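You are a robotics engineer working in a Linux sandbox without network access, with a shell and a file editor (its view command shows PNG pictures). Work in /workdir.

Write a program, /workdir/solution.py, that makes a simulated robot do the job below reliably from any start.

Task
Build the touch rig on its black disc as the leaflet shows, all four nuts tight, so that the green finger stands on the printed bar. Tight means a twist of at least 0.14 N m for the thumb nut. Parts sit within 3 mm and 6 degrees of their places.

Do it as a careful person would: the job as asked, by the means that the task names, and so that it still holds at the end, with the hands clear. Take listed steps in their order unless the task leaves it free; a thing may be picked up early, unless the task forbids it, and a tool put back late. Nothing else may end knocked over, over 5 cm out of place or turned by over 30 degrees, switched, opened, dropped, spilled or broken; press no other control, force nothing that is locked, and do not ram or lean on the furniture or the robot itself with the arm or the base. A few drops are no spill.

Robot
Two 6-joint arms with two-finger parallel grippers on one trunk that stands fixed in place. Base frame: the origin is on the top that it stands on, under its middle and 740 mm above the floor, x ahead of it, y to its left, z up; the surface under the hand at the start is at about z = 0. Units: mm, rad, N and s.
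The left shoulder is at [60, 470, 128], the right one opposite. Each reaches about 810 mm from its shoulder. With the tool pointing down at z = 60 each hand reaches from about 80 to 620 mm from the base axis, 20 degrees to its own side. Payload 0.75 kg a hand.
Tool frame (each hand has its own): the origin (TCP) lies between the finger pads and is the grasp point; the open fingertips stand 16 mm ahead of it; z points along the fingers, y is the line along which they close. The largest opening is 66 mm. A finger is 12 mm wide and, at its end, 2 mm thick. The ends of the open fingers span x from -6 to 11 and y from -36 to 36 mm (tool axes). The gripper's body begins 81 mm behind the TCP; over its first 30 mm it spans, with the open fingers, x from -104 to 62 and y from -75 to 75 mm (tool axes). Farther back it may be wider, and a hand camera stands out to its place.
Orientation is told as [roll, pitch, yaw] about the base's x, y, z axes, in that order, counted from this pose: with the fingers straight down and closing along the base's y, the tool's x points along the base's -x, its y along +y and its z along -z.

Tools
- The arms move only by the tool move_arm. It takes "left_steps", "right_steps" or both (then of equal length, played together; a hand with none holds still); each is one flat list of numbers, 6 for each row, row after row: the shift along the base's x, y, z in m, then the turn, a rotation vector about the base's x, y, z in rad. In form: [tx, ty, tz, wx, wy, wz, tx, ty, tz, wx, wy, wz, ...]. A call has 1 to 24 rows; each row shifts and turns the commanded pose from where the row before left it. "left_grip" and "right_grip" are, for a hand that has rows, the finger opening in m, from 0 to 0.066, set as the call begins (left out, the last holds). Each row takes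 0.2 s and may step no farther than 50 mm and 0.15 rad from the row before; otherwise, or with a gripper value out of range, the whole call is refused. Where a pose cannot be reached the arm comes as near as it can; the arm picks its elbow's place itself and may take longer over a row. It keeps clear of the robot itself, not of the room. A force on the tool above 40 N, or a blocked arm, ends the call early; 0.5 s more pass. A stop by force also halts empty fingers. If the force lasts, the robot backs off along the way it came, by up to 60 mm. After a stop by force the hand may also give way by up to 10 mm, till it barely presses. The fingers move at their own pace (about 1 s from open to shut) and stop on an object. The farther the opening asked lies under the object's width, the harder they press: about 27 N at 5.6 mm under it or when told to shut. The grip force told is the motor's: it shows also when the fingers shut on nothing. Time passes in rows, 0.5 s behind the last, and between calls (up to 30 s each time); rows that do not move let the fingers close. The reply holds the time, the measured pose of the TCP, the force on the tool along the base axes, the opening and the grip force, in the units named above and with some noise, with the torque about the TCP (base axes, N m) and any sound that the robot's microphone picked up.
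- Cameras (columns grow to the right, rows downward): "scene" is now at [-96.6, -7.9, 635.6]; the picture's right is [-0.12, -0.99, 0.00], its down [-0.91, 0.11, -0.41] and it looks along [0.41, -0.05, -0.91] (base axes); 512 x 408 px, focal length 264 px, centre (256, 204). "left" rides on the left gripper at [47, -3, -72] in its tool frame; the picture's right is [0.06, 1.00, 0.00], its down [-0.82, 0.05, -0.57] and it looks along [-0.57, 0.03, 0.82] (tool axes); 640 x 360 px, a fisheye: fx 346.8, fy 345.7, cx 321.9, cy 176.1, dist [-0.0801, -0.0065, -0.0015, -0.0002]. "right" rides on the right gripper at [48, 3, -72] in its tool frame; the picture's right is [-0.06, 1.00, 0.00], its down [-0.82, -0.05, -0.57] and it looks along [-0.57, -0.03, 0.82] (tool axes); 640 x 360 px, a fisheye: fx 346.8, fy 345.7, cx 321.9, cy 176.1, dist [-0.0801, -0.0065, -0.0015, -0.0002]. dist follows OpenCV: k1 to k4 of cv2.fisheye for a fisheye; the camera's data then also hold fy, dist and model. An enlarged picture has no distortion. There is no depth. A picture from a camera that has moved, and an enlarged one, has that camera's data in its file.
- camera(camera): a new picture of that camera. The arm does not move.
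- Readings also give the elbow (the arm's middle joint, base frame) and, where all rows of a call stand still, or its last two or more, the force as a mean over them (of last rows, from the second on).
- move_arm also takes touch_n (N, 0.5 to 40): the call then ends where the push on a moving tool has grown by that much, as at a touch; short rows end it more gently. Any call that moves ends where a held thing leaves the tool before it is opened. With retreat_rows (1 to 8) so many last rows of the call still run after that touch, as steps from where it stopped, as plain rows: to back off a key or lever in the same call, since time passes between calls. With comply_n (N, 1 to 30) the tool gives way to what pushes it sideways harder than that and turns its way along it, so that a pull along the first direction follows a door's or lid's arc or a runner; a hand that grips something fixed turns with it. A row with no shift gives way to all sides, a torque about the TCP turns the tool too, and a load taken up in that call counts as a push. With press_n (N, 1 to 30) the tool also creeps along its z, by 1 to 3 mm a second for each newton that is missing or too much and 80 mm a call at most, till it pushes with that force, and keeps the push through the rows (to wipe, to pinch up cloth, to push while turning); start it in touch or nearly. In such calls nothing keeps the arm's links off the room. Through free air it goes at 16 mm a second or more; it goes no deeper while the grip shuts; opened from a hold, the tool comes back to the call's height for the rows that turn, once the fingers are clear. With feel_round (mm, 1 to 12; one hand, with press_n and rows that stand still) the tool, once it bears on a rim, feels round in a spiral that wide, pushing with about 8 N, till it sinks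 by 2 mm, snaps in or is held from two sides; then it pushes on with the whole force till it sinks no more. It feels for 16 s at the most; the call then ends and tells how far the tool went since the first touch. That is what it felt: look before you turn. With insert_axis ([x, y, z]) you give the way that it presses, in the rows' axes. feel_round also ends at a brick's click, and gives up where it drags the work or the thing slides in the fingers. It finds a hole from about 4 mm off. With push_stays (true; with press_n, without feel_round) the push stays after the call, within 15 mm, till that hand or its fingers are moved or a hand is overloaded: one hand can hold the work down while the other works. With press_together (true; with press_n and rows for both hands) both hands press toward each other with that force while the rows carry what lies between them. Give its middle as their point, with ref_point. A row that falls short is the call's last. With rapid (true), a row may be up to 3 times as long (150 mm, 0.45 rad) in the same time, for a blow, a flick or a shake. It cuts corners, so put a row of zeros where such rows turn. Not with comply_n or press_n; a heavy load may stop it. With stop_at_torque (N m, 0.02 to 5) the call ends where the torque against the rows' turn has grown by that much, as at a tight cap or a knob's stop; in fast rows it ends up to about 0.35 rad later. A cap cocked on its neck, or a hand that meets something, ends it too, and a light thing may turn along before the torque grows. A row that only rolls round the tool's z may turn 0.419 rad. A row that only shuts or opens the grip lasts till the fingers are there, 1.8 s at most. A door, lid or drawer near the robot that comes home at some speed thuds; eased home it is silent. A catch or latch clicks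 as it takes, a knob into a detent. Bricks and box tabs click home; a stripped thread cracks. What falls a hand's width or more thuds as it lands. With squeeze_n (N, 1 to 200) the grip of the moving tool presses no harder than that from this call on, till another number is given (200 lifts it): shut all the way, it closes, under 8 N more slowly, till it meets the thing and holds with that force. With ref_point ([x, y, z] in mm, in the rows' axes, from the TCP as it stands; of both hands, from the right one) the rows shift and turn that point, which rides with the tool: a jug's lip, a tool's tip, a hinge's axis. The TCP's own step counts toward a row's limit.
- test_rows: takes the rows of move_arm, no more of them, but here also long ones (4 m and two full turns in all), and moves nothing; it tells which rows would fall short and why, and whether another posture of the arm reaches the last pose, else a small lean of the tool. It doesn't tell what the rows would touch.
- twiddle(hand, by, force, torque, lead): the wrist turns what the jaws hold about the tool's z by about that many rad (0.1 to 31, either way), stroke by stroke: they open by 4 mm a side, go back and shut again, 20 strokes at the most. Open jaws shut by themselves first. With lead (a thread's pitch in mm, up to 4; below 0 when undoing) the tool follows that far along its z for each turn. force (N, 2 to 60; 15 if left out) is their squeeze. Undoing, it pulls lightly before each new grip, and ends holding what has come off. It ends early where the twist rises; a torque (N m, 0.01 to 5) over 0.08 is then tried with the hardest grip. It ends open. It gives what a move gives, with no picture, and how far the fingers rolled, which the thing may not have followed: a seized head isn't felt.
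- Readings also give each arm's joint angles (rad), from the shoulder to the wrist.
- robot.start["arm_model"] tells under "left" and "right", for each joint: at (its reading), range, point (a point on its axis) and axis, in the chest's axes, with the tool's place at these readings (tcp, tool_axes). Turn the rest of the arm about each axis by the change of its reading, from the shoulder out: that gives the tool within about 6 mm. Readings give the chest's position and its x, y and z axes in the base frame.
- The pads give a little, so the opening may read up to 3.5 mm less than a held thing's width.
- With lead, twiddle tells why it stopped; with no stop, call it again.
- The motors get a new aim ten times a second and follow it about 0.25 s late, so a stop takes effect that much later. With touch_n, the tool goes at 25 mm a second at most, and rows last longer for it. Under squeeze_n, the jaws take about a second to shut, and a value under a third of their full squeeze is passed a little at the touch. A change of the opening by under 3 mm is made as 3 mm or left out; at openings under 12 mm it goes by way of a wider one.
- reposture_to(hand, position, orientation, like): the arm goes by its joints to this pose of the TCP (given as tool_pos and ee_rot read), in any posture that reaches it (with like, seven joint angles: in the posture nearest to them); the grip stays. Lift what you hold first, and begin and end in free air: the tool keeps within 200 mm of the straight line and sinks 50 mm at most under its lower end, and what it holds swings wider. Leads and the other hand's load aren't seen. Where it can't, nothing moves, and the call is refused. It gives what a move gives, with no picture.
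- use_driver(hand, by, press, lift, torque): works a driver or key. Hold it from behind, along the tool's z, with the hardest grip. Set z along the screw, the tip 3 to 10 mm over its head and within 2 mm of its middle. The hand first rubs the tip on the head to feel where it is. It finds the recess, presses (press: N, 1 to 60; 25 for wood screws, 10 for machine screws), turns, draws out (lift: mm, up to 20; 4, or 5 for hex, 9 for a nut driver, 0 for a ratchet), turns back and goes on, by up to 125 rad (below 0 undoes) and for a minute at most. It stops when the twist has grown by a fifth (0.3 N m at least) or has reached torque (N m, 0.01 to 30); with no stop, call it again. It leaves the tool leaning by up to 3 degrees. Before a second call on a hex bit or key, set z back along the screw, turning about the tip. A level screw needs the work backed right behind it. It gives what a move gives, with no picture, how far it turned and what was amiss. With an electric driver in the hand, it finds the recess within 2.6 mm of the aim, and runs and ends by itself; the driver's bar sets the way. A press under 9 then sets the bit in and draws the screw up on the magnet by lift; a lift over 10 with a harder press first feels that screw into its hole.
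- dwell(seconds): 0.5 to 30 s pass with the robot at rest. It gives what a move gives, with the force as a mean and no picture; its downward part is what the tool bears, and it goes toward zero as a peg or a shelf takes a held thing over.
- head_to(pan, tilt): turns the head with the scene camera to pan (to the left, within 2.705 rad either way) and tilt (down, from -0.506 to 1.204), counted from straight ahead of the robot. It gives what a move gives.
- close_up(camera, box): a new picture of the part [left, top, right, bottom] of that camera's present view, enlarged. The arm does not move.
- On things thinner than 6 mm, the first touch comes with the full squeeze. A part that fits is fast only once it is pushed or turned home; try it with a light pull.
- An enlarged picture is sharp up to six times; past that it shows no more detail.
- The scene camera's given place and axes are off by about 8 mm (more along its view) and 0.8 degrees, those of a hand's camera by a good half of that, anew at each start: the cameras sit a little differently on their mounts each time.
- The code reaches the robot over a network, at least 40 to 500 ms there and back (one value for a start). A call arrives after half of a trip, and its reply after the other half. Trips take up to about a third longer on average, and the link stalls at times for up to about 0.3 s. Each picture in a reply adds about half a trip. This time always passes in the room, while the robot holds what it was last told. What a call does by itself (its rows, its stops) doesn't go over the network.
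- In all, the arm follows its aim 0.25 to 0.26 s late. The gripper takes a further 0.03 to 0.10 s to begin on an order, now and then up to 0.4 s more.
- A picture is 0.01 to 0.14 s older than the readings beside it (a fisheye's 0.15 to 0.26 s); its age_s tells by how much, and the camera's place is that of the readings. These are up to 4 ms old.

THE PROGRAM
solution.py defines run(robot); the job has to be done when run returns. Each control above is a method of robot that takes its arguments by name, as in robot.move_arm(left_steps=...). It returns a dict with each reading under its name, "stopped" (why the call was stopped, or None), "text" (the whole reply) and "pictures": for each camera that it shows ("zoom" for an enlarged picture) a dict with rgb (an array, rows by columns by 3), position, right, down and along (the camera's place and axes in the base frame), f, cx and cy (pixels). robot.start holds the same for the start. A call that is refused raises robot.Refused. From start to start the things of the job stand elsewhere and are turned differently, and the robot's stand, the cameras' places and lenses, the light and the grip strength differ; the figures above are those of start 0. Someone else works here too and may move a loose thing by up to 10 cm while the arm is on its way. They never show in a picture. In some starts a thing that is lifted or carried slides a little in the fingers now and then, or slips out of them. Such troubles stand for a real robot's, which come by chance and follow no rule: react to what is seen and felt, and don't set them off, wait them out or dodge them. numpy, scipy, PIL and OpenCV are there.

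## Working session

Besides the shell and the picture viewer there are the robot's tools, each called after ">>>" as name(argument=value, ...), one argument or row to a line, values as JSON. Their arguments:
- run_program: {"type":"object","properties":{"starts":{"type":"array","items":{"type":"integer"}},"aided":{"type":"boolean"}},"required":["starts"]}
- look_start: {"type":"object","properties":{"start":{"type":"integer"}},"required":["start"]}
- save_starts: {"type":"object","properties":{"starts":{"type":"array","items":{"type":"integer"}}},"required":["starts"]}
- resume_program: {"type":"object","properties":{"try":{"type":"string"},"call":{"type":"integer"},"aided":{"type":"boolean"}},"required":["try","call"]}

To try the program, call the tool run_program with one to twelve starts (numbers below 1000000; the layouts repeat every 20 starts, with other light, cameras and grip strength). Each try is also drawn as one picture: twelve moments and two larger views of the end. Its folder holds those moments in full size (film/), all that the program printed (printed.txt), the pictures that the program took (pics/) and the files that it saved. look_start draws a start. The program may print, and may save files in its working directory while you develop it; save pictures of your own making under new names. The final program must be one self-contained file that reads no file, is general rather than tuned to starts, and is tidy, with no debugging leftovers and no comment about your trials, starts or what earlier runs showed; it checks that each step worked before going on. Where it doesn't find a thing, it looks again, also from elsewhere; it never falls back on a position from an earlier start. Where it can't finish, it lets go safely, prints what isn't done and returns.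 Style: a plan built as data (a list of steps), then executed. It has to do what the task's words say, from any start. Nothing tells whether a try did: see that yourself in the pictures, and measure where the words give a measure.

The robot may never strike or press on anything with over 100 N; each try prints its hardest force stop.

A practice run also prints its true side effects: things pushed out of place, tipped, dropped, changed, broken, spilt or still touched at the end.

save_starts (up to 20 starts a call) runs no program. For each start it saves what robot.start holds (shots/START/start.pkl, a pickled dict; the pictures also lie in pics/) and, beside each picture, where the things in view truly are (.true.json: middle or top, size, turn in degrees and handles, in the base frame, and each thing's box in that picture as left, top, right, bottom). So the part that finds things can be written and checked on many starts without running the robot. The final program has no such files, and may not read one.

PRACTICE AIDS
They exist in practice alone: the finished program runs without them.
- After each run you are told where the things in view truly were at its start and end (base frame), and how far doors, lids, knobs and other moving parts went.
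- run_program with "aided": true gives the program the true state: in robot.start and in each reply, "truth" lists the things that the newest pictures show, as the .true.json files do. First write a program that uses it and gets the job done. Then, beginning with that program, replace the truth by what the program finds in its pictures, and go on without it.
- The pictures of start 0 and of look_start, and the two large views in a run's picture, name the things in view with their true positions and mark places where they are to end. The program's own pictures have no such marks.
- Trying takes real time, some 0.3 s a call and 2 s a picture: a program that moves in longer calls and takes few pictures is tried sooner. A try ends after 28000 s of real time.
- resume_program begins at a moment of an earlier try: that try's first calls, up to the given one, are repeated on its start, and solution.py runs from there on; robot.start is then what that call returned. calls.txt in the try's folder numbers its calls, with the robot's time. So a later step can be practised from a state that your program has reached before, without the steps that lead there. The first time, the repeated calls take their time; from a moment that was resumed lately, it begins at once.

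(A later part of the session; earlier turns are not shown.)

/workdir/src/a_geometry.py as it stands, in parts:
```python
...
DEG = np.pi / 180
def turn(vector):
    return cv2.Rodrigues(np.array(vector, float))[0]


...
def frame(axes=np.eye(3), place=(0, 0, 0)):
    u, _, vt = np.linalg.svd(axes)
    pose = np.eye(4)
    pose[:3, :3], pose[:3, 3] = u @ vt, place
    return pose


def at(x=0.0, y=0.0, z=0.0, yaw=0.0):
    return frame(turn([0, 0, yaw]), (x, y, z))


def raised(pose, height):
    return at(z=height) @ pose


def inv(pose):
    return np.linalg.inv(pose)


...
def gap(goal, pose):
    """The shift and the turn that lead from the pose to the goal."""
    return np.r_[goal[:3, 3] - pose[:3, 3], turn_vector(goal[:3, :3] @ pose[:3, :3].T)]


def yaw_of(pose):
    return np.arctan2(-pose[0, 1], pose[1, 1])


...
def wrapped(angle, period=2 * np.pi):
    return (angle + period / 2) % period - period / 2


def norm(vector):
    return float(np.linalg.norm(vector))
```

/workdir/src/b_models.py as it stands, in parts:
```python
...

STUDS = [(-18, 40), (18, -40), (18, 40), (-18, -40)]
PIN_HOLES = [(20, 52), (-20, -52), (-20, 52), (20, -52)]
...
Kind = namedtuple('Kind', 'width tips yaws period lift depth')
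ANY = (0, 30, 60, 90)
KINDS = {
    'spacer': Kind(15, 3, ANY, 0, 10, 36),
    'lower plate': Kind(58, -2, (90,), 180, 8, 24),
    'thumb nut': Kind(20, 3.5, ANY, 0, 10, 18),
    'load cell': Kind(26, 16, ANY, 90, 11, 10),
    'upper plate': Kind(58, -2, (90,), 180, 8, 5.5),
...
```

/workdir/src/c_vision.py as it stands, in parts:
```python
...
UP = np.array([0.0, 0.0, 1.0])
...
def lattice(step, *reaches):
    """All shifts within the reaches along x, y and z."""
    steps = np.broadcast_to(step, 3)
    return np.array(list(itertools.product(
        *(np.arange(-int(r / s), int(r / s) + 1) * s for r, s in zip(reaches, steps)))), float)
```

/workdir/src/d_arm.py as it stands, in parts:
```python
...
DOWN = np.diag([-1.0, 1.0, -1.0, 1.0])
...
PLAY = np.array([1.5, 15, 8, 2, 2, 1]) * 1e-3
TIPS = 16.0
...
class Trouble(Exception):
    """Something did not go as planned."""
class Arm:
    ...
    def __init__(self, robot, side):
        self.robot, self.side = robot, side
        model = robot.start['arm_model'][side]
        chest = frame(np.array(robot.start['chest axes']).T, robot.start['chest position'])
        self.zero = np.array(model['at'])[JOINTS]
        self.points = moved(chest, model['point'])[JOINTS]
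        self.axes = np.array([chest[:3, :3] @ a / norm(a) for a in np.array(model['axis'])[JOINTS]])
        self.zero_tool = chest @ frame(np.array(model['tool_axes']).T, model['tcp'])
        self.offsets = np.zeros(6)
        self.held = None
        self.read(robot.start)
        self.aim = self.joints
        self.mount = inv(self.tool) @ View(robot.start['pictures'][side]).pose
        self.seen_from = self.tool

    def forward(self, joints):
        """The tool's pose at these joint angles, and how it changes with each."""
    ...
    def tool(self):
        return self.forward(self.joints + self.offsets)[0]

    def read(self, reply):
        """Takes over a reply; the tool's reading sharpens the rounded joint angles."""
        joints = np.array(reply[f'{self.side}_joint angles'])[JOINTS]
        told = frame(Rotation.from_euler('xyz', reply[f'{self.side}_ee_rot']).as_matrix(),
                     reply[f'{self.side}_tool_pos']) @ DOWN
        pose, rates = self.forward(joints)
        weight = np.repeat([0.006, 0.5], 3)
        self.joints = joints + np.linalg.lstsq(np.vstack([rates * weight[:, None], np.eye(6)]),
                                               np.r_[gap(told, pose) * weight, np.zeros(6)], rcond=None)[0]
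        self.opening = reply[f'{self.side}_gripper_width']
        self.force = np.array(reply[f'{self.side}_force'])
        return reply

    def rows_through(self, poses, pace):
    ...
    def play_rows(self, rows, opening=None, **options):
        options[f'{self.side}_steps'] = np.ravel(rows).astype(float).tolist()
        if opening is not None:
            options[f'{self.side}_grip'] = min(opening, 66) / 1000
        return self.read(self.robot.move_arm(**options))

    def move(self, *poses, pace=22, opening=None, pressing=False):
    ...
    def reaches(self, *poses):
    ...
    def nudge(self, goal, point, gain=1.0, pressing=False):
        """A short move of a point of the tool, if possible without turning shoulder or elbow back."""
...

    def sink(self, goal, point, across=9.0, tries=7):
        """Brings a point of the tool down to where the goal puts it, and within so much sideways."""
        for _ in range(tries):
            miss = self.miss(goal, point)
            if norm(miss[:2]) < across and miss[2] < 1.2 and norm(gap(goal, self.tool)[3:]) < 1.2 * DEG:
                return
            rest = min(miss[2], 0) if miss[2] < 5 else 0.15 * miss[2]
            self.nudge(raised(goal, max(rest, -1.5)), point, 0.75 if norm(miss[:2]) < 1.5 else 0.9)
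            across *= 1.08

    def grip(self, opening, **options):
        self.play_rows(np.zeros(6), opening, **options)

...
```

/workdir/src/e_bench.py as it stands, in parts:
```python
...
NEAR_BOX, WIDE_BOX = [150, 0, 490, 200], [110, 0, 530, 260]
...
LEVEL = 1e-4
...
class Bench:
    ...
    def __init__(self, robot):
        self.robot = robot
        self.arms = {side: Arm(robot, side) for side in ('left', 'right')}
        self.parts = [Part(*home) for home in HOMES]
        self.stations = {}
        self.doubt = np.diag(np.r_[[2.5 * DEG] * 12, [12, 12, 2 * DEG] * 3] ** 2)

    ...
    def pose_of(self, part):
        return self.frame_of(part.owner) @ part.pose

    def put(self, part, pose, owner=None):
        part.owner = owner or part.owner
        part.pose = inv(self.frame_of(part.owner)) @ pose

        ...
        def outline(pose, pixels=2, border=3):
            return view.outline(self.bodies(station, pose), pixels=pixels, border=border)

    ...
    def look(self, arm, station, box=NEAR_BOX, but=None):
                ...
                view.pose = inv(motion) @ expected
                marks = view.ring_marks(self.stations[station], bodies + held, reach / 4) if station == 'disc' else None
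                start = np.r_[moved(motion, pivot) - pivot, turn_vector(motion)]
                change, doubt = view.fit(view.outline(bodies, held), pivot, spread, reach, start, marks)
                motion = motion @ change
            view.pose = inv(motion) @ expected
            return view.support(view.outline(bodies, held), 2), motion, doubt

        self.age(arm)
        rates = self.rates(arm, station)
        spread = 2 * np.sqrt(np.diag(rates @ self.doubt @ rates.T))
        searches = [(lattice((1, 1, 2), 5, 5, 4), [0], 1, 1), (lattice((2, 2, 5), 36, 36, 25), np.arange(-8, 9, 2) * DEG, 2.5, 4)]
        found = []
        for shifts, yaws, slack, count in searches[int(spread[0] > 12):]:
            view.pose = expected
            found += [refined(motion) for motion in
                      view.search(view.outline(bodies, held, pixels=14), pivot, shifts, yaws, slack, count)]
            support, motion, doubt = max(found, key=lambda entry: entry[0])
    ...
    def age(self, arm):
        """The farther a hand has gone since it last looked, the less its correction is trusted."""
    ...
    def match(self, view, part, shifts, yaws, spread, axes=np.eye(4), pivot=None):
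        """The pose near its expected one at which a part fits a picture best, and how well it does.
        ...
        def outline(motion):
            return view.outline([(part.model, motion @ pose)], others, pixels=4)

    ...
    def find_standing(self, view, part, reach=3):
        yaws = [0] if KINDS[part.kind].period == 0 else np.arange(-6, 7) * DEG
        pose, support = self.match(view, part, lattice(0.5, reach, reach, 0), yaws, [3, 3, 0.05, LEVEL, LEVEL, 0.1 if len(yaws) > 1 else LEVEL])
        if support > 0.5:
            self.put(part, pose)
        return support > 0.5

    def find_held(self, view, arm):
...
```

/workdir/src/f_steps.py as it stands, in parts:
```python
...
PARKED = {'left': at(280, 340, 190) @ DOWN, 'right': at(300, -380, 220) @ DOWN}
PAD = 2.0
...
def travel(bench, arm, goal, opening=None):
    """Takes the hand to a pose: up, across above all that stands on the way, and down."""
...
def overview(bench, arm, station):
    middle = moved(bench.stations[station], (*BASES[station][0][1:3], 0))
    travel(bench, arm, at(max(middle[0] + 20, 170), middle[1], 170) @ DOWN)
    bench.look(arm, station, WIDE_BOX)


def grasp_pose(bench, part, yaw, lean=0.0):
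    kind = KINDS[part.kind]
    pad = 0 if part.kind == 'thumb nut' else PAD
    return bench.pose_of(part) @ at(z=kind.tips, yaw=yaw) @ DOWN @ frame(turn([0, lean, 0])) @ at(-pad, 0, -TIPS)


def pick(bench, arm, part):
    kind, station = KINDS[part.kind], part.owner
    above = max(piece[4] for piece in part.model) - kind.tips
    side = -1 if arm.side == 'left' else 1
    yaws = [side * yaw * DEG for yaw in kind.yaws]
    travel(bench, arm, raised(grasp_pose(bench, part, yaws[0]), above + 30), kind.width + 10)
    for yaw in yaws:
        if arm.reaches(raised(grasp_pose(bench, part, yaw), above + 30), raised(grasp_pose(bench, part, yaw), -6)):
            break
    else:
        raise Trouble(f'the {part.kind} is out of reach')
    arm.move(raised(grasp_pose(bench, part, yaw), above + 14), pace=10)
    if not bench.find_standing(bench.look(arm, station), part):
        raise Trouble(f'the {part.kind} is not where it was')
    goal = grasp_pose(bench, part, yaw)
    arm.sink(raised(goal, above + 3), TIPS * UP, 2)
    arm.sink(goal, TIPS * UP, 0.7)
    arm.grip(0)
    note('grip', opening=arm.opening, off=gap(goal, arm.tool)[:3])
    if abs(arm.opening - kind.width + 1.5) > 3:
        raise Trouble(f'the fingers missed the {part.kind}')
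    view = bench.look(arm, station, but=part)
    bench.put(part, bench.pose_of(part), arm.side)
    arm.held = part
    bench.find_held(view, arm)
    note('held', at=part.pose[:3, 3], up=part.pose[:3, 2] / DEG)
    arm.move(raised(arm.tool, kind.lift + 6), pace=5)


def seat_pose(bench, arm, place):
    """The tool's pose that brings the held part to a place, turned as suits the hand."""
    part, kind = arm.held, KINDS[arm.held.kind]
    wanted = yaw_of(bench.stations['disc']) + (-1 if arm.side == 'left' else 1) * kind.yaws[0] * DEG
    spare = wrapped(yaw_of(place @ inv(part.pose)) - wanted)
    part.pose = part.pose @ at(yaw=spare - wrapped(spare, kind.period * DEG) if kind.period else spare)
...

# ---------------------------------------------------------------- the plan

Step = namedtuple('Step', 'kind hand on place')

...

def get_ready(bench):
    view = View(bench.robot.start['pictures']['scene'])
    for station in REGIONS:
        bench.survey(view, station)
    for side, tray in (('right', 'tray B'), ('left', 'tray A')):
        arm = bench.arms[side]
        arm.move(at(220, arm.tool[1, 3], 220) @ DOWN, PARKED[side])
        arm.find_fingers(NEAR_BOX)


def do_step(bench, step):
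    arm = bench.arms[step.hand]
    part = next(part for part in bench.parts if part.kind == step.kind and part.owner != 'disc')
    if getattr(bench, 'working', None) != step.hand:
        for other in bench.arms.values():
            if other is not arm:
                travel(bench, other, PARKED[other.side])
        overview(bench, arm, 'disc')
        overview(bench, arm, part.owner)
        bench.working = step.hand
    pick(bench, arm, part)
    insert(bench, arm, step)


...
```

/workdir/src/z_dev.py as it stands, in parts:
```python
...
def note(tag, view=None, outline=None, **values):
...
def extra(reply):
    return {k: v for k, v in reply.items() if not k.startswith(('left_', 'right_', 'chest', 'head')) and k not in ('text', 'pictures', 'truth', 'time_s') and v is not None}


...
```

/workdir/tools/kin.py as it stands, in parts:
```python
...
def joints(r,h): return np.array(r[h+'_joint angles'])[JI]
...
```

```bash
cd /workdir
python3 - <<'EOF'
def sub(f,a,b):
    s=open(f).read(); assert a in s,(f,a); open(f,'w').write(s.replace(a,b))
A='src/d_arm.py'; S='src/f_steps.py'; M='src/b_models.py'; B='src/e_bench.py'
sub(A,"        self.aim = self.joints\n        self.mount","        self.aim = self.joints\n        self.spindle = self.tool[:3, 2]\n        self.mount")
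sub(A,'''        return self.read(self.robot.move_arm(**options))
''','''        reply = self.read(self.robot.move_arm(**options))
        for row in np.reshape(rows, (-1, 6)):
            self.spindle = turn(row[3:]) @ self.spindle
        if reply['stopped']:
            self.aim, self.spindle = self.joints, self.forward(self.joints)[0][:3, 2]
        return reply
''')
sub(A,'''    def grip(self''','''    def relax(self):
        """Takes the joints' lead back, so that the arm does not creep on."""
        way = gap(self.forward(self.joints)[0], self.forward(self.aim)[0])
        self.aim = self.joints
        self.play_rows(way / np.repeat([1000, 1], 3))

    def roll(self, angle, step=0.4, still=0, **options):
        """Turns the last joint alone, clockwise as seen from above."""
        count = int(abs(angle) / step) + 1
        self.aim = self.aim - angle * np.eye(6)[5]
        return self.play_rows([np.r_[0, 0, 0, self.spindle * angle / count]] * count + [np.zeros(6)] * still, **options)

    def true_spindle(self, angle):
        """Rolls in free air and learns from the wrist's wobble how the commanded tool axis lies."""
        before = self.joints
        self.roll(angle)
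        follows = np.linalg.pinv(self.forward(self.joints)[1])[:, 3:5]
        tilt = np.linalg.solve(follows[3:5], (self.joints - before)[3:5])
        swing = turn(self.spindle * angle)[:2, :2]
        error = swing @ np.linalg.solve(swing - np.eye(2), np.cross([*tilt, 0], self.spindle)[:2])
        self.spindle = self.spindle + [*error, 0]
        self.spindle /= norm(self.spindle)
        self.aim = self.joints + np.clip(self.aim + follows @ tilt - self.joints, -PLAY, PLAY)
        note('spindle', error=error * 1000, dq=np.round((self.joints - before)[:5] * 1000))

    def grip(self''')
sub(A,"        self.force = np.array(reply[f'{self.side}_force'])\n","        self.force = np.array(reply[f'{self.side}_force'])\n        self.twist = reply[f'{self.side}_ft_torque'][2]\n")
sub(B,"        self.age(arm)\n","        if station != 'disc' and len(view.outline(bodies, held)[0]) < 25:\n            return view\n        self.age(arm)\n")
s=open(S).read()
a=s.index("def grasp_pose"); b=s.index("# ---------------------------------------------------------------- the plan")
s=s[:a]+'''def grasp_pose(bench, part, yaw, lean=0.0):
    kind = KINDS[part.kind]
    return bench.pose_of(part) @ at(z=kind.tips, yaw=yaw) @ DOWN @ frame(turn([0, -lean, 0])) @ at(-PAD, 0, -TIPS)


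def lean_for(arm, place):
    """How far the hand has to lean toward its shoulder to reach a place."""
    return np.arcsin(np.clip((norm((place[:3, 3] - arm.points[0])[:2]) - 515) / 270, 0, 0.5))


def pick(bench, arm, part, place):
    kind, station = KINDS[part.kind], part.owner
    above = max(piece[4] for piece in part.model) - kind.tips
    side = -1 if arm.side == 'left' else 1
    lean = lean_for(arm, place)
    yaws = [side * yaw * DEG for yaw in kind.yaws]
    post = next(each for each in bench.parts if each.kind == 'collared post')
    if lean > 4 * DEG:
        yaws = [side * 90 * DEG]
    elif part.kind == 'locating pin' and norm(gap(bench.pose_of(post), bench.pose_of(part))[:2]) < 90:
        yaws, lean = [side * 90 * DEG], -22 * DEG
    else:
        lean = 0
    travel(bench, arm, raised(grasp_pose(bench, part, yaws[0], lean), above + 22), kind.width + 10)
    for yaw in yaws:
        if arm.reaches(raised(grasp_pose(bench, part, yaw, lean), above + 22), raised(grasp_pose(bench, part, yaw, lean), -6)):
            break
    else:
        raise Trouble(f'the {part.kind} is out of reach')
    if yaw != yaws[0]:
        arm.move(raised(grasp_pose(bench, part, yaw, lean), above + 14))
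    if not bench.find_standing(bench.look(arm, station), part):
        raise Trouble(f'the {part.kind} is not where it was')
    goal = grasp_pose(bench, part, yaw, lean)
    arm.sink(raised(goal, above + 3), TIPS * UP, 2, 3)
    arm.sink(goal, TIPS * UP, 0.8)
    arm.grip(0)
    note('grip', opening=arm.opening, off=gap(goal, arm.tool)[:3], yaw=yaw / DEG, lean=lean / DEG)
    if abs(arm.opening - kind.width + 1.5) > 3:
        raise Trouble(f'the fingers missed the {part.kind}')
    view = bench.look(arm, station, but=part)
    bench.put(part, bench.pose_of(part), arm.side)
    arm.held, arm.held_yaw = part, yaw
    bench.find_held(view, arm)
    note('held', at=part.pose[:3, 3], up=part.pose[:3, 2] / DEG)
    arm.move(raised(arm.tool, kind.lift + 6), pace=5)


def seat_pose(bench, arm, place):
    """The tool's pose that brings the held part to a place, turned as suits the hand."""
    part, kind = arm.held, KINDS[arm.held.kind]
    spare = wrapped(yaw_of(place @ inv(part.pose)) - yaw_of(bench.stations['disc']) - arm.held_yaw)
    part.pose = part.pose @ at(yaw=spare - wrapped(spare, kind.period * DEG) if kind.period else spare)
    return place @ inv(part.pose)


def place_of(bench, step):
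    if step.on == 'disc':
        return bench.stations['disc'] @ step.place
    return bench.pose_of(next(part for part in bench.parts if part.kind == step.on)) @ step.place


def insert(bench, arm, step):
    part, kind = arm.held, KINDS[step.kind]

    def goal(height):
        return raised(seat_pose(bench, arm, place_of(bench, step)), height)

    def height(tag=None):
        miss = gap(bench.pose_of(part), place_of(bench, step))
        if tag:
            note(tag, d=miss[:3], r=miss[3:] / DEG, F=arm.force)
        return miss[2]

    def check():
        if not bench.find_held(bench.look(arm, 'disc'), arm):
            raise Trouble(f'the {part.kind} is not seen in the fingers')
        height('seen')

    def push():
        stalls = 0
        while height() > 1.2 and stalls < 2:
            before = height()
            arm.nudge(goal(max(before - 6, -0.5 - 2 * stalls)), part.pose[:3, 3], 0.6 * (stalls == 0), pressing=True)
            stalls = stalls + 1 if before - height('push') < 0.8 else 0

    travel(bench, arm, goal(kind.depth + 22))
    check()
    arm.sink(goal(kind.depth + 6), part.pose[:3, 3], 2, 3)
    gate = kind.depth
    for attempt in range(5):
        check()
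        arm.sink(goal(gate + 2), part.pose[:3, 3], 0.4)
        height('aligned')
        push()
        if height() > 1.5 and attempt % 2 == 0:
            check()
            reply = arm.play_rows(np.zeros(12), press_n=6, feel_round=2, insert_axis=[0, 0, -1])
            arm.aim = arm.joints
            note('felt', x=extra(reply))
            check()
            push()
        if height() < 1.5:
            break
        gate = height()
        arm.move(goal(gate + 7), pace=5)
    else:
        raise Trouble(f'the {part.kind} does not go in')
    check()
    bench.put(part, place_of(bench, step), 'disc')
    arm.held = None
    arm.relax()
    arm.grip(kind.width + 12)
    above = max(piece[4] for piece in part.model) - kind.tips
    arm.move(raised(arm.tool, above + 15), pace=8)
    bench.find_standing(bench.look(arm, 'disc', but=part), part)
    height('PLACED ' + part.kind)


def tighten(bench, arm, step):
    seat = inv(bench.stations['disc']) @ place_of(bench, step)
    nut = min((part for part in bench.parts if part.kind == step.kind and part.owner == 'disc'),
              key=lambda part: norm(gap(part.pose, seat)[:2]))

    def grasp():
        middle = bench.pose_of(nut)[:3, 3]
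        return at(*middle[:2], 33.5 + 0.3 * (middle[2] - 28) + TIPS, yaw_of(arm.tool)) @ DOWN

    def look():
        view = bench.look(arm, 'disc', but=nut)
        pose, support = bench.match(view, nut, lattice(0.5, 0, 0, 3), [0], [0.1, 0.1, 3, LEVEL, LEVEL, LEVEL])
        nut.pose = raised(seat, pose[2, 3] - seat[2, 3])
        note('nut', up=pose[2, 3] - seat[2, 3], miss=arm.miss(grasp(), TIPS * UP), tilt=gap(grasp(), arm.tool)[3:5] / DEG)
        return pose[2, 3] - seat[2, 3]

    travel(bench, arm, raised(grasp(), 32), 28)
    arm.roll(arm.joints[5] + 0.3)
    arm.true_spindle(-3)
    look()
    arm.sink(raised(grasp(), 14), TIPS * UP, 1.5, 3)
    arm.sink(grasp(), TIPS * UP, 0.8)
    arm.relax()
    for stroke in range(9):
        left = look()
        for _ in range(4):
            miss = arm.miss(grasp(), TIPS * UP)
            if norm(miss[:2]) < 1 and abs(miss[2]) < 1.8:
                break
            arm.nudge(grasp(), TIPS * UP, 0.8)
            if abs(miss[2]) > 1.5:
                arm.relax()
        arm.grip(0)
        if left > 1.5:
            reply = arm.roll(5.4, stop_at_torque=0.12)
            note('stroke', twist=arm.twist, w=arm.opening, miss=arm.miss(grasp(), TIPS * UP), x=reply['stopped'])
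        else:
            twists = []
            while arm.joints[5] > -2.2 and arm.twist < 0.12:
                arm.roll(0.25)
                twists.append(arm.twist)
            note('slow', twists=np.array(twists))
            if arm.twist >= 0.12:
                for i in range(14):
                    q = arm.joints[5]
                    reply = arm.roll(0.05, still=2)
                    note('fine', got=(q - arm.joints[5]) * 1000, twist=arm.twist, w=arm.opening, x=[v for k, v in extra(reply).items() if 'allow' not in k])
                    if i % 3 == 0:
                        look()
                break
        arm.grip(28)
        arm.roll((arm.joints[5] - 2.7) / 2)
        arm.true_spindle(arm.joints[5] - 2.7)
    arm.grip(30)
    arm.move(raised(arm.tool, 30), pace=8)


'''+s[b:]
a=s.index("Step = namedtuple"); b=s.index("def get_ready")
s=s[:a]+'''def fit_part(bench, arm, step):
    part = next(part for part in bench.parts if part.kind == step.kind and part.owner != 'disc')
    if (arm.side, part.owner) not in bench.known:
        overview(bench, arm, part.owner)
    pick(bench, arm, part, place_of(bench, step))
    insert(bench, arm, step)


Step = namedtuple('Step', 'action kind hand on place')

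PLAN = (
    [Step(fit_part, 'spacer', 'left', 'disc', at(*stud, 10)) for stud in STUDS]
    + [Step(fit_part, 'lower plate', 'left', 'disc', at(z=22))]
    + [Step(fit_part, 'thumb nut', 'left', 'disc', at(*stud, 33)) for stud in STUDS]
    + [Step(tighten, 'thumb nut', 'left' if y > 0 else 'right', 'disc', at(x, y, 28)) for x, y in STUDS]
    + [Step(fit_part, 'load cell', 'left', 'lower plate', at(z=-4)),
       Step(fit_part, 'upper plate', 'right', 'load cell', at(z=28)),
       Step(fit_part, 'printed bar', 'right', 'upper plate', at(z=6))]
    + [Step(fit_part, 'locating pin', 'right', 'printed bar', at(*hole, -5.5)) for hole in PIN_HOLES]
    + [Step(fit_part, 'collared post', 'right', 'disc', at(66, 0, 10)),
       Step(fit_part, 'finger arm', 'right', 'collared post', at(-33, 0, 94)),
       Step(fit_part, 'test finger', 'right', 'finger arm', at(-33, 0, -23.5))]
)


'''+s[b:]
a=s.index("def do_step"); b=s.index("def run")
s=s[:a]+'''def do_step(bench, step):
    arm = bench.arms[step.hand]
    for other in bench.arms.values():
        if other is not arm and norm(gap(other.tool, PARKED[other.side])[:3]) > 60:
            travel(bench, other, PARKED[other.side])
    if (arm.side, 'disc') not in bench.known:
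        overview(bench, arm, 'disc')
    step.action(bench, arm, step)


'''+s[b:]
s=s.replace("    bench.look(arm, station, WIDE_BOX)\n","    bench.look(arm, station, WIDE_BOX)\n    bench.known.add((arm.side, station))\n")
open(S,'w').write(s)
sub(B,"        self.stations = {}\n","        self.stations, self.known = {}, set()\n")
sub(A,"def sink(self, goal, point, across=9.0, tries=7):","def sink(self, goal, point, across, above=1.2, tries=7):")
sub(A,"miss[2] < 1.2 and","miss[2] < above and")
sub(A,"max(rest, -1.5)","max(rest, -2.5)")
sub(M,"STUDS = [(-18, 40), (18, -40), (18, 40), (-18, -40)]","STUDS = [(18, -40), (-18, -40), (18, 40), (-18, 40)]")
sub(M,"Kind(15, 3, ANY, 0, 10, 36)","Kind(15, 4, ANY, 0, 10, 35)")
sub(M,"Kind(20, 3.5, ANY, 0, 10, 18)","Kind(20, 4, ANY, 0, 10, 12)")
sub(M,"180, 8, 24)","180, 8, 23)")
EOF
python3 tools/build.py dev "[0,1,2,3,4,5,9]+list(range(13,21))"
```

```text
(no output)
```

>>> run_program(
  starts=[0,1,2],
  aided=true,
)

```text
start 0: the program ran to its end; ended at 327 s after 247 calls; force stops 0; side effects: none; picture: runs/020_start0/film.png
truly, at the start (base frame, mm): rig base disc middle [214.0, -42.0, 23.0], turned -84.0 degrees; spacer middle [56.0, 276.0, 13.0], turned -85.0 degrees; spacer middle [59.0, 230.0, 13.0], turned -85.0 degrees; spacer middle [63.0, 184.0, 13.0], turned -85.0 degrees; spacer middle [67.0, 138.0, 13.0], turned -85.0 degrees; lower plate middle [183.0, 245.0, 18.0], turned -85.0 degrees; load cell middle [190.0, 149.0, 25.0], turned -85.0 degrees; upper plate middle [95.0, -244.0, 18.0], turned -90.0 degrees; printed bar middle [175.0, -244.0, 21.0], turned -90.0 degrees; locating pin middle [241.0, -194.0, 22.0], turned -90.0 degrees; locating pin middle [241.0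, -232.0, 22.0], turned -90.0 degrees; locating pin middle [241.0, -270.0, 22.0], turned -90.0 degrees; locating pin middle [241.0, -308.0, 22.0], turned -90.0 degrees; collared post middle [239.0, -366.0, 67.0], turned -90.0 degrees; finger arm middle [103.0, -354.0, 17.0], turned -90.0 degrees; test finger middle [185.0, -354.0, 40.0], turned -90.0 degrees
truly, at the end (base frame, mm): rig base disc middle [213.0, -39.0, 23.0], turned -86.0 degrees; lower plate middle [214.0, -39.0, 25.0], turned -86.0 degrees; load cell middle [190.0, 149.0, 25.0], turned -85.0 degrees; upper plate middle [95.0, -244.0, 18.0], turned -90.0 degrees; printed bar middle [175.0, -244.0, 21.0], turned -90.0 degrees; locating pin middle [241.0, -194.0, 22.0], turned -90.0 degrees; locating pin middle [241.0, -232.0, 22.0], turned -90.0 degrees; locating pin middle [241.0, -270.0, 22.0], turned -90.0 degrees; locating pin middle [241.0, -308.0, 22.0], turned -90.0 degrees; collared post middle [239.0, -366.0, 67.0], turned -90.0 degrees; finger arm middle [103.0, -354.0, 17.0], turned -90.0 degrees; test finger middle [185.0, -354.0, 40.0], turned -90.0 degrees; thumb nut middle [105.0, 280.0, 14.0], turned -85.0 degrees; thumb nut middle [109.0, 234.0, 14.0], turned -85.0 degrees; thumb nut middle [113.0, 188.0, 14.0], turned -85.0 degrees; thumb nut middle [234.0, -77.0, 40.0], turned 77.0 degrees
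FAILED 247 Trouble('the right arm stopped: out of reach')
done [0, 1, 2, 3, 4, 5] calls 247 cpu 24

start 1: the program ran to its end; ended at 201 s after 162 calls; force stops 0; side effects: fr lower is still touched; fr lower does not stay where it was left; picture: runs/020_start1/film.png
truly, at the start (base frame, mm): rig base disc middle [176.0, -11.0, 23.0], turned -83.0 degrees; spacer middle [26.0, 295.0, 13.0], turned -87.0 degrees; spacer middle [29.0, 249.0, 13.0], turned -87.0 degrees; spacer middle [32.0, 203.0, 13.0], turned -87.0 degrees; spacer middle [34.0, 157.0, 13.0], turned -87.0 degrees; lower plate middle [152.0, 261.0, 18.0], turned -87.0 degrees; load cell middle [158.0, 165.0, 25.0], turned -87.0 degrees; upper plate middle [52.0, -245.0, 18.0], turned -91.0 degrees; printed bar middle [132.0, -246.0, 21.0], turned -91.0 degrees; locating pin middle [198.0, -197.0, 22.0], turned -91.0 degrees; locating pin middle [198.0, -235.0, 22.0], turned -91.0 degrees; collared post middle [194.0, -369.0, 67.0], turned -91.0 degrees; finger arm middle [58.0, -356.0, 17.0], turned -91.0 degrees; test finger middle [140.0, -356.0, 40.0], turned -91.0 degrees; thumb nut middle [76.0, 298.0, 14.0], turned -87.0 degrees; thumb nut middle [79.0, 252.0, 14.0], turned -87.0 degrees
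truly, at the end (base frame, mm): rig base disc middle [176.0, -11.0, 23.0], turned -83.0 degrees; spacer middle [153.0, 26.0, 16.0], turned -84.0 degrees; spacer middle [198.0, -49.0, 16.0], turned -84.0 degrees; lower plate middle [177.0, -10.0, 57.0], turned -83.0 degrees; load cell middle [158.0, 165.0, 25.0], turned -87.0 degrees; upper plate middle [52.0, -245.0, 18.0], turned -91.0 degrees; printed bar middle [132.0, -246.0, 21.0], turned -91.0 degrees; locating pin middle [198.0, -197.0, 22.0], turned -91.0 degrees; locating pin middle [198.0, -235.0, 22.0], turned -91.0 degrees; locating pin middle [197.0, -273.0, 22.0], turned -91.0 degrees; locating pin middle [197.0, -311.0, 22.0], turned -91.0 degrees; collared post middle [194.0, -369.0, 67.0], turned -91.0 degrees; finger arm middle [58.0, -356.0, 17.0], turned -91.0 degrees; test finger middle [140.0, -356.0, 40.0], turned -91.0 degrees; thumb nut middle [76.0, 298.0, 14.0], turned -86.0 degrees; thumb nut middle [79.0, 252.0, 14.0], turned -86.0 degrees
FAILED 162 Trouble('the lower plate is not seen in the fingers')
done [0, 1, 2, 3] calls 162 cpu 15

start 2: the program ran to its end; ended at 268 s after 223 calls; force stops 0; side effects: none; picture: runs/020_start2/film.png
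truly, at the start (base frame, mm): rig base disc middle [197.0, -33.0, 23.0], turned -84.0 degrees; spacer middle [89.0, 279.0, 13.0], turned -87.0 degrees; spacer middle [91.0, 233.0, 13.0], turned -87.0 degrees; spacer middle [93.0, 187.0, 13.0], turned -87.0 degrees; spacer middle [95.0, 141.0, 13.0], turned -87.0 degrees; lower plate middle [215.0, 244.0, 18.0], turned -87.0 degrees; load cell middle [219.0, 148.0, 25.0], turned -87.0 degrees; upper plate middle [72.0, -242.0, 18.0], turned -90.0 degrees; printed bar middle [152.0, -242.0, 21.0], turned -90.0 degrees; locating pin middle [218.0, -192.0, 22.0], turned -90.0 degrees; locating pin middle [218.0, -230.0, 22.0], turned -90.0 degrees; locating pin middle [218.0, -268.0, 22.0], turned -90.0 degrees; locating pin middle [218.0, -306.0, 22.0], turned -90.0 degrees; collared post middle [216.0, -364.0, 67.0], turned -90.0 degrees; finger arm middle [80.0, -352.0, 17.0], turned -90.0 degrees; test finger middle [162.0, -352.0, 40.0], turned -90.0 degrees
truly, at the end (base frame, mm): rig base disc middle [197.0, -33.0, 23.0], turned -84.0 degrees; lower plate middle [198.0, -33.0, 25.0], turned -84.0 degrees; load cell middle [219.0, 147.0, 25.0], turned -87.0 degrees; upper plate middle [72.0, -242.0, 18.0], turned -90.0 degrees; printed bar middle [152.0, -242.0, 21.0], turned -90.0 degrees; locating pin middle [218.0, -192.0, 22.0], turned -90.0 degrees; locating pin middle [218.0, -230.0, 22.0], turned -90.0 degrees; collared post middle [216.0, -364.0, 67.0], turned -90.0 degrees; finger arm middle [80.0, -352.0, 17.0], turned -90.0 degrees; test finger middle [162.0, -352.0, 40.0], turned -90.0 degrees; thumb nut middle [139.0, 280.0, 14.0], turned -87.0 degrees; thumb nut middle [141.0, 234.0, 14.0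], turned -87.0 degrees; thumb nut middle [143.0, 188.0, 14.0], turned -87.0 degrees; thumb nut middle [219.0, -71.0, 40.0], turned 79.0 degrees; backdrop cloth middle [324.0, 408.0, 20.0], its own corners [[223.0, 483.0, 5.0], [269.0, 387.0, 1.0], [374.0, 317.0, 1.0], [364.0, 528.0, 1.0]], 28% lying open; pin kit board middle [130.0, -280.0, 17.0], turned -90.0 degrees
FAILED 223 Trouble('the right arm stopped: out of reach')
done [0, 1, 2, 3, 4, 5] calls 223 cpu 22
```

```bash
cd /workdir && wc -l src/* && cat src/a_geometry.py src/b_models.py
```

```text
   76 src/a_geometry.py
   70 src/b_models.py
  263 src/c_vision.py
  208 src/d_arm.py
  181 src/e_bench.py
  261 src/f_steps.py
   87 src/z_dev.py
 1146 total
"""Builds the touch rig on its disc, part by part, as the leaflet shows.

Every thing is a small model of boxes and cylinders whose edges are fitted to the
pictures. Lengths are in mm, angles in rad, poses are 4 x 4 matrices.
"""
import itertools
from collections import namedtuple

import cv2
import numpy as np
from scipy.optimize import lsq_linear
from scipy.spatial.transform import Rotation

# ---------------------------------------------------------------- poses

DEG = np.pi / 180


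def turn(vector):
    return cv2.Rodrigues(np.array(vector, float))[0]


def turn_vector(matrix):
    return Rotation.from_matrix(matrix[:3, :3]).as_rotvec()


def frame(axes=np.eye(3), place=(0, 0, 0)):
    u, _, vt = np.linalg.svd(axes)
    pose = np.eye(4)
    pose[:3, :3], pose[:3, 3] = u @ vt, place
    return pose


def at(x=0.0, y=0.0, z=0.0, yaw=0.0):
    return frame(turn([0, 0, yaw]), (x, y, z))


def raised(pose, height):
    return at(z=height) @ pose


def inv(pose):
    return np.linalg.inv(pose)


def moved(pose, points):
    return np.asarray(points, float) @ pose[:3, :3].T + pose[:3, 3]


def about(pivot, change):
    """The motion that turns by change[3:] about the pivot and shifts by change[:3]."""
    axes = turn(change[3:])
    return frame(axes, pivot - axes @ pivot + change[:3])


def gap(goal, pose):
    """The shift and the turn that lead from the pose to the goal."""
    return np.r_[goal[:3, 3] - pose[:3, 3], turn_vector(goal[:3, :3] @ pose[:3, :3].T)]


def yaw_of(pose):
    return np.arctan2(-pose[0, 1], pose[1, 1])


def tilt_of(pose):
    return np.arccos(np.clip(pose[2, 2], -1, 1))


def wrapped(angle, period=2 * np.pi):
    return (angle + period / 2) % period - period / 2


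def norm(vector):
    return float(np.linalg.norm(vector))


# ---------------------------------------------------------------- the kit

SOLID = ('box', 'rod')


def box(half_x, half_y, foot, top, x=0, y=0):
    return ('box', x, y, foot, top, half_x, half_y)


def rod(radius, foot, top, x=0, y=0):
    return ('rod', x, y, foot, top, radius, radius)


def square(half, z, x=0, y=0):
    return ('square', x, y, z, z, half, half)


def ring(radius, z, x=0, y=0):
    return ('ring', x, y, z, z, radius, radius)


STUDS = [(18, -40), (-18, -40), (18, 40), (-18, 40)]
PIN_HOLES = [(20, 52), (-20, -52), (-20, 52), (20, -52)]
PEG_ROWS = (-97, -51, -5, 41)
PIN_ROWS = (50, 12, -26, -64)
RINGS = np.array([[25.215 * i, 25.215 * j, 10] for i in range(-3, 4) for j in range(-3, 4)
                  if np.hypot(i, j) < 3.4])

BASES = {
    'disc': [rod(99.4, 0, 10), box(15, 15, 10, 34.8, 66), square(7.25, 34.8, 66)]
    + [rod(3, 23.6, 43.7, *stud) for stud in STUDS] + [ring(2, 45.3, *stud) for stud in STUDS],
    'tray A': [box(110, 100, 0, 7, -56.4, -28.3), box(11.2, 11.2, 7, 17.8, 0, -96)],
    'tray B': [box(109.7, 109.6, 0, 7, 58, -38), box(11.4, 11.4, 7, 30.6, 144, -122),
               box(11.2, 11.2, 7, 32.8, 90, -110), square(7.35, 32.8, 90, -110)]
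    + [box(6.9, 6.9, 7, 23.4, 146, y) for y in PIN_ROWS],
}
SHAPES = {
    'spacer': [rod(7.35, 0, 12), ring(3.55, 12)],
    'lower plate': [box(29, 60, 0, 6), square(6.8, 6)] + [ring(3.5, 6, *stud) for stud in STUDS],
    'thumb nut': [rod(9.86, 0, 13), ring(3.2, 13)],
    'load cell': [box(6.5, 6.5, 0, 10), rod(13, 10, 27.7), box(5, 5, 27.7, 32.5), square(3.8, 33.5)],
    'upper plate': [box(29, 60, 0, 6), square(5.2, 6)] + [ring(2.9, 6, *hole) for hole in PIN_HOLES],
    'printed bar': [box(29, 60, 0, 10), box(6, 39.8, 10, 28.4)]
    + [ring(2.8, 10, *hole) for hole in PIN_HOLES],
    'locating pin': [rod(2.5, 0, 15.5), rod(5.9, 15.5, 26.7)],
    'collared post': [box(7, 7, 0, 117.5), square(5.5, 119), box(12, 12, 88, 94)],
    'finger arm': [box(46, 12.5, 0, 19.7), square(7.2, 19.7, 33), ring(7.35, 19.7, -33)],
    'test finger': [rod(6.85, 7, 54), rod(9.95, 54, 64.5)],
}
HOMES = [('spacer', 'tray A', at(-124, y, 7)) for y in PEG_ROWS] + [('thumb nut', 'tray A', at(-74, y, 7)) for y in PEG_ROWS] + [
    ('lower plate', 'tray A', at(0, 0, 15)), ('load cell', 'tray A', at(0, -96, 8)), ('upper plate', 'tray B', at(0, 0, 15)),
    ('printed bar', 'tray B', at(80, 0, 7)), ('collared post', 'tray B', at(144, -122, 7)), ('finger arm', 'tray B', at(8, -110, 7)),
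    ('test finger', 'tray B', at(90, -110, 7))] + [('locating pin', 'tray B', at(146, y, 8.5)) for y in PIN_ROWS]

Kind = namedtuple('Kind', 'width tips yaws period lift depth')
ANY = (0, 30, 60, 90)
KINDS = {
    'spacer': Kind(15, 4, ANY, 0, 10, 35),
    'lower plate': Kind(58, -2, (90,), 180, 8, 23),
    'thumb nut': Kind(20, 4, ANY, 0, 10, 12),
    'load cell': Kind(26, 16, ANY, 90, 11, 10),
    'upper plate': Kind(58, -2, (90,), 180, 8, 5.5),
    'printed bar': Kind(12, 15, (90,), 180, 4, 0),
    'locating pin': Kind(12, 18.5, ANY, 0, 16, 15.5),
    'collared post': Kind(14, 100, (0, 90), 90, 25, 25),
    'finger arm': Kind(25, 5, (0,), 360, 4, 25),
    'test finger': Kind(20, 56.5, (90, 60), 0, 27, 43.5),
}
```

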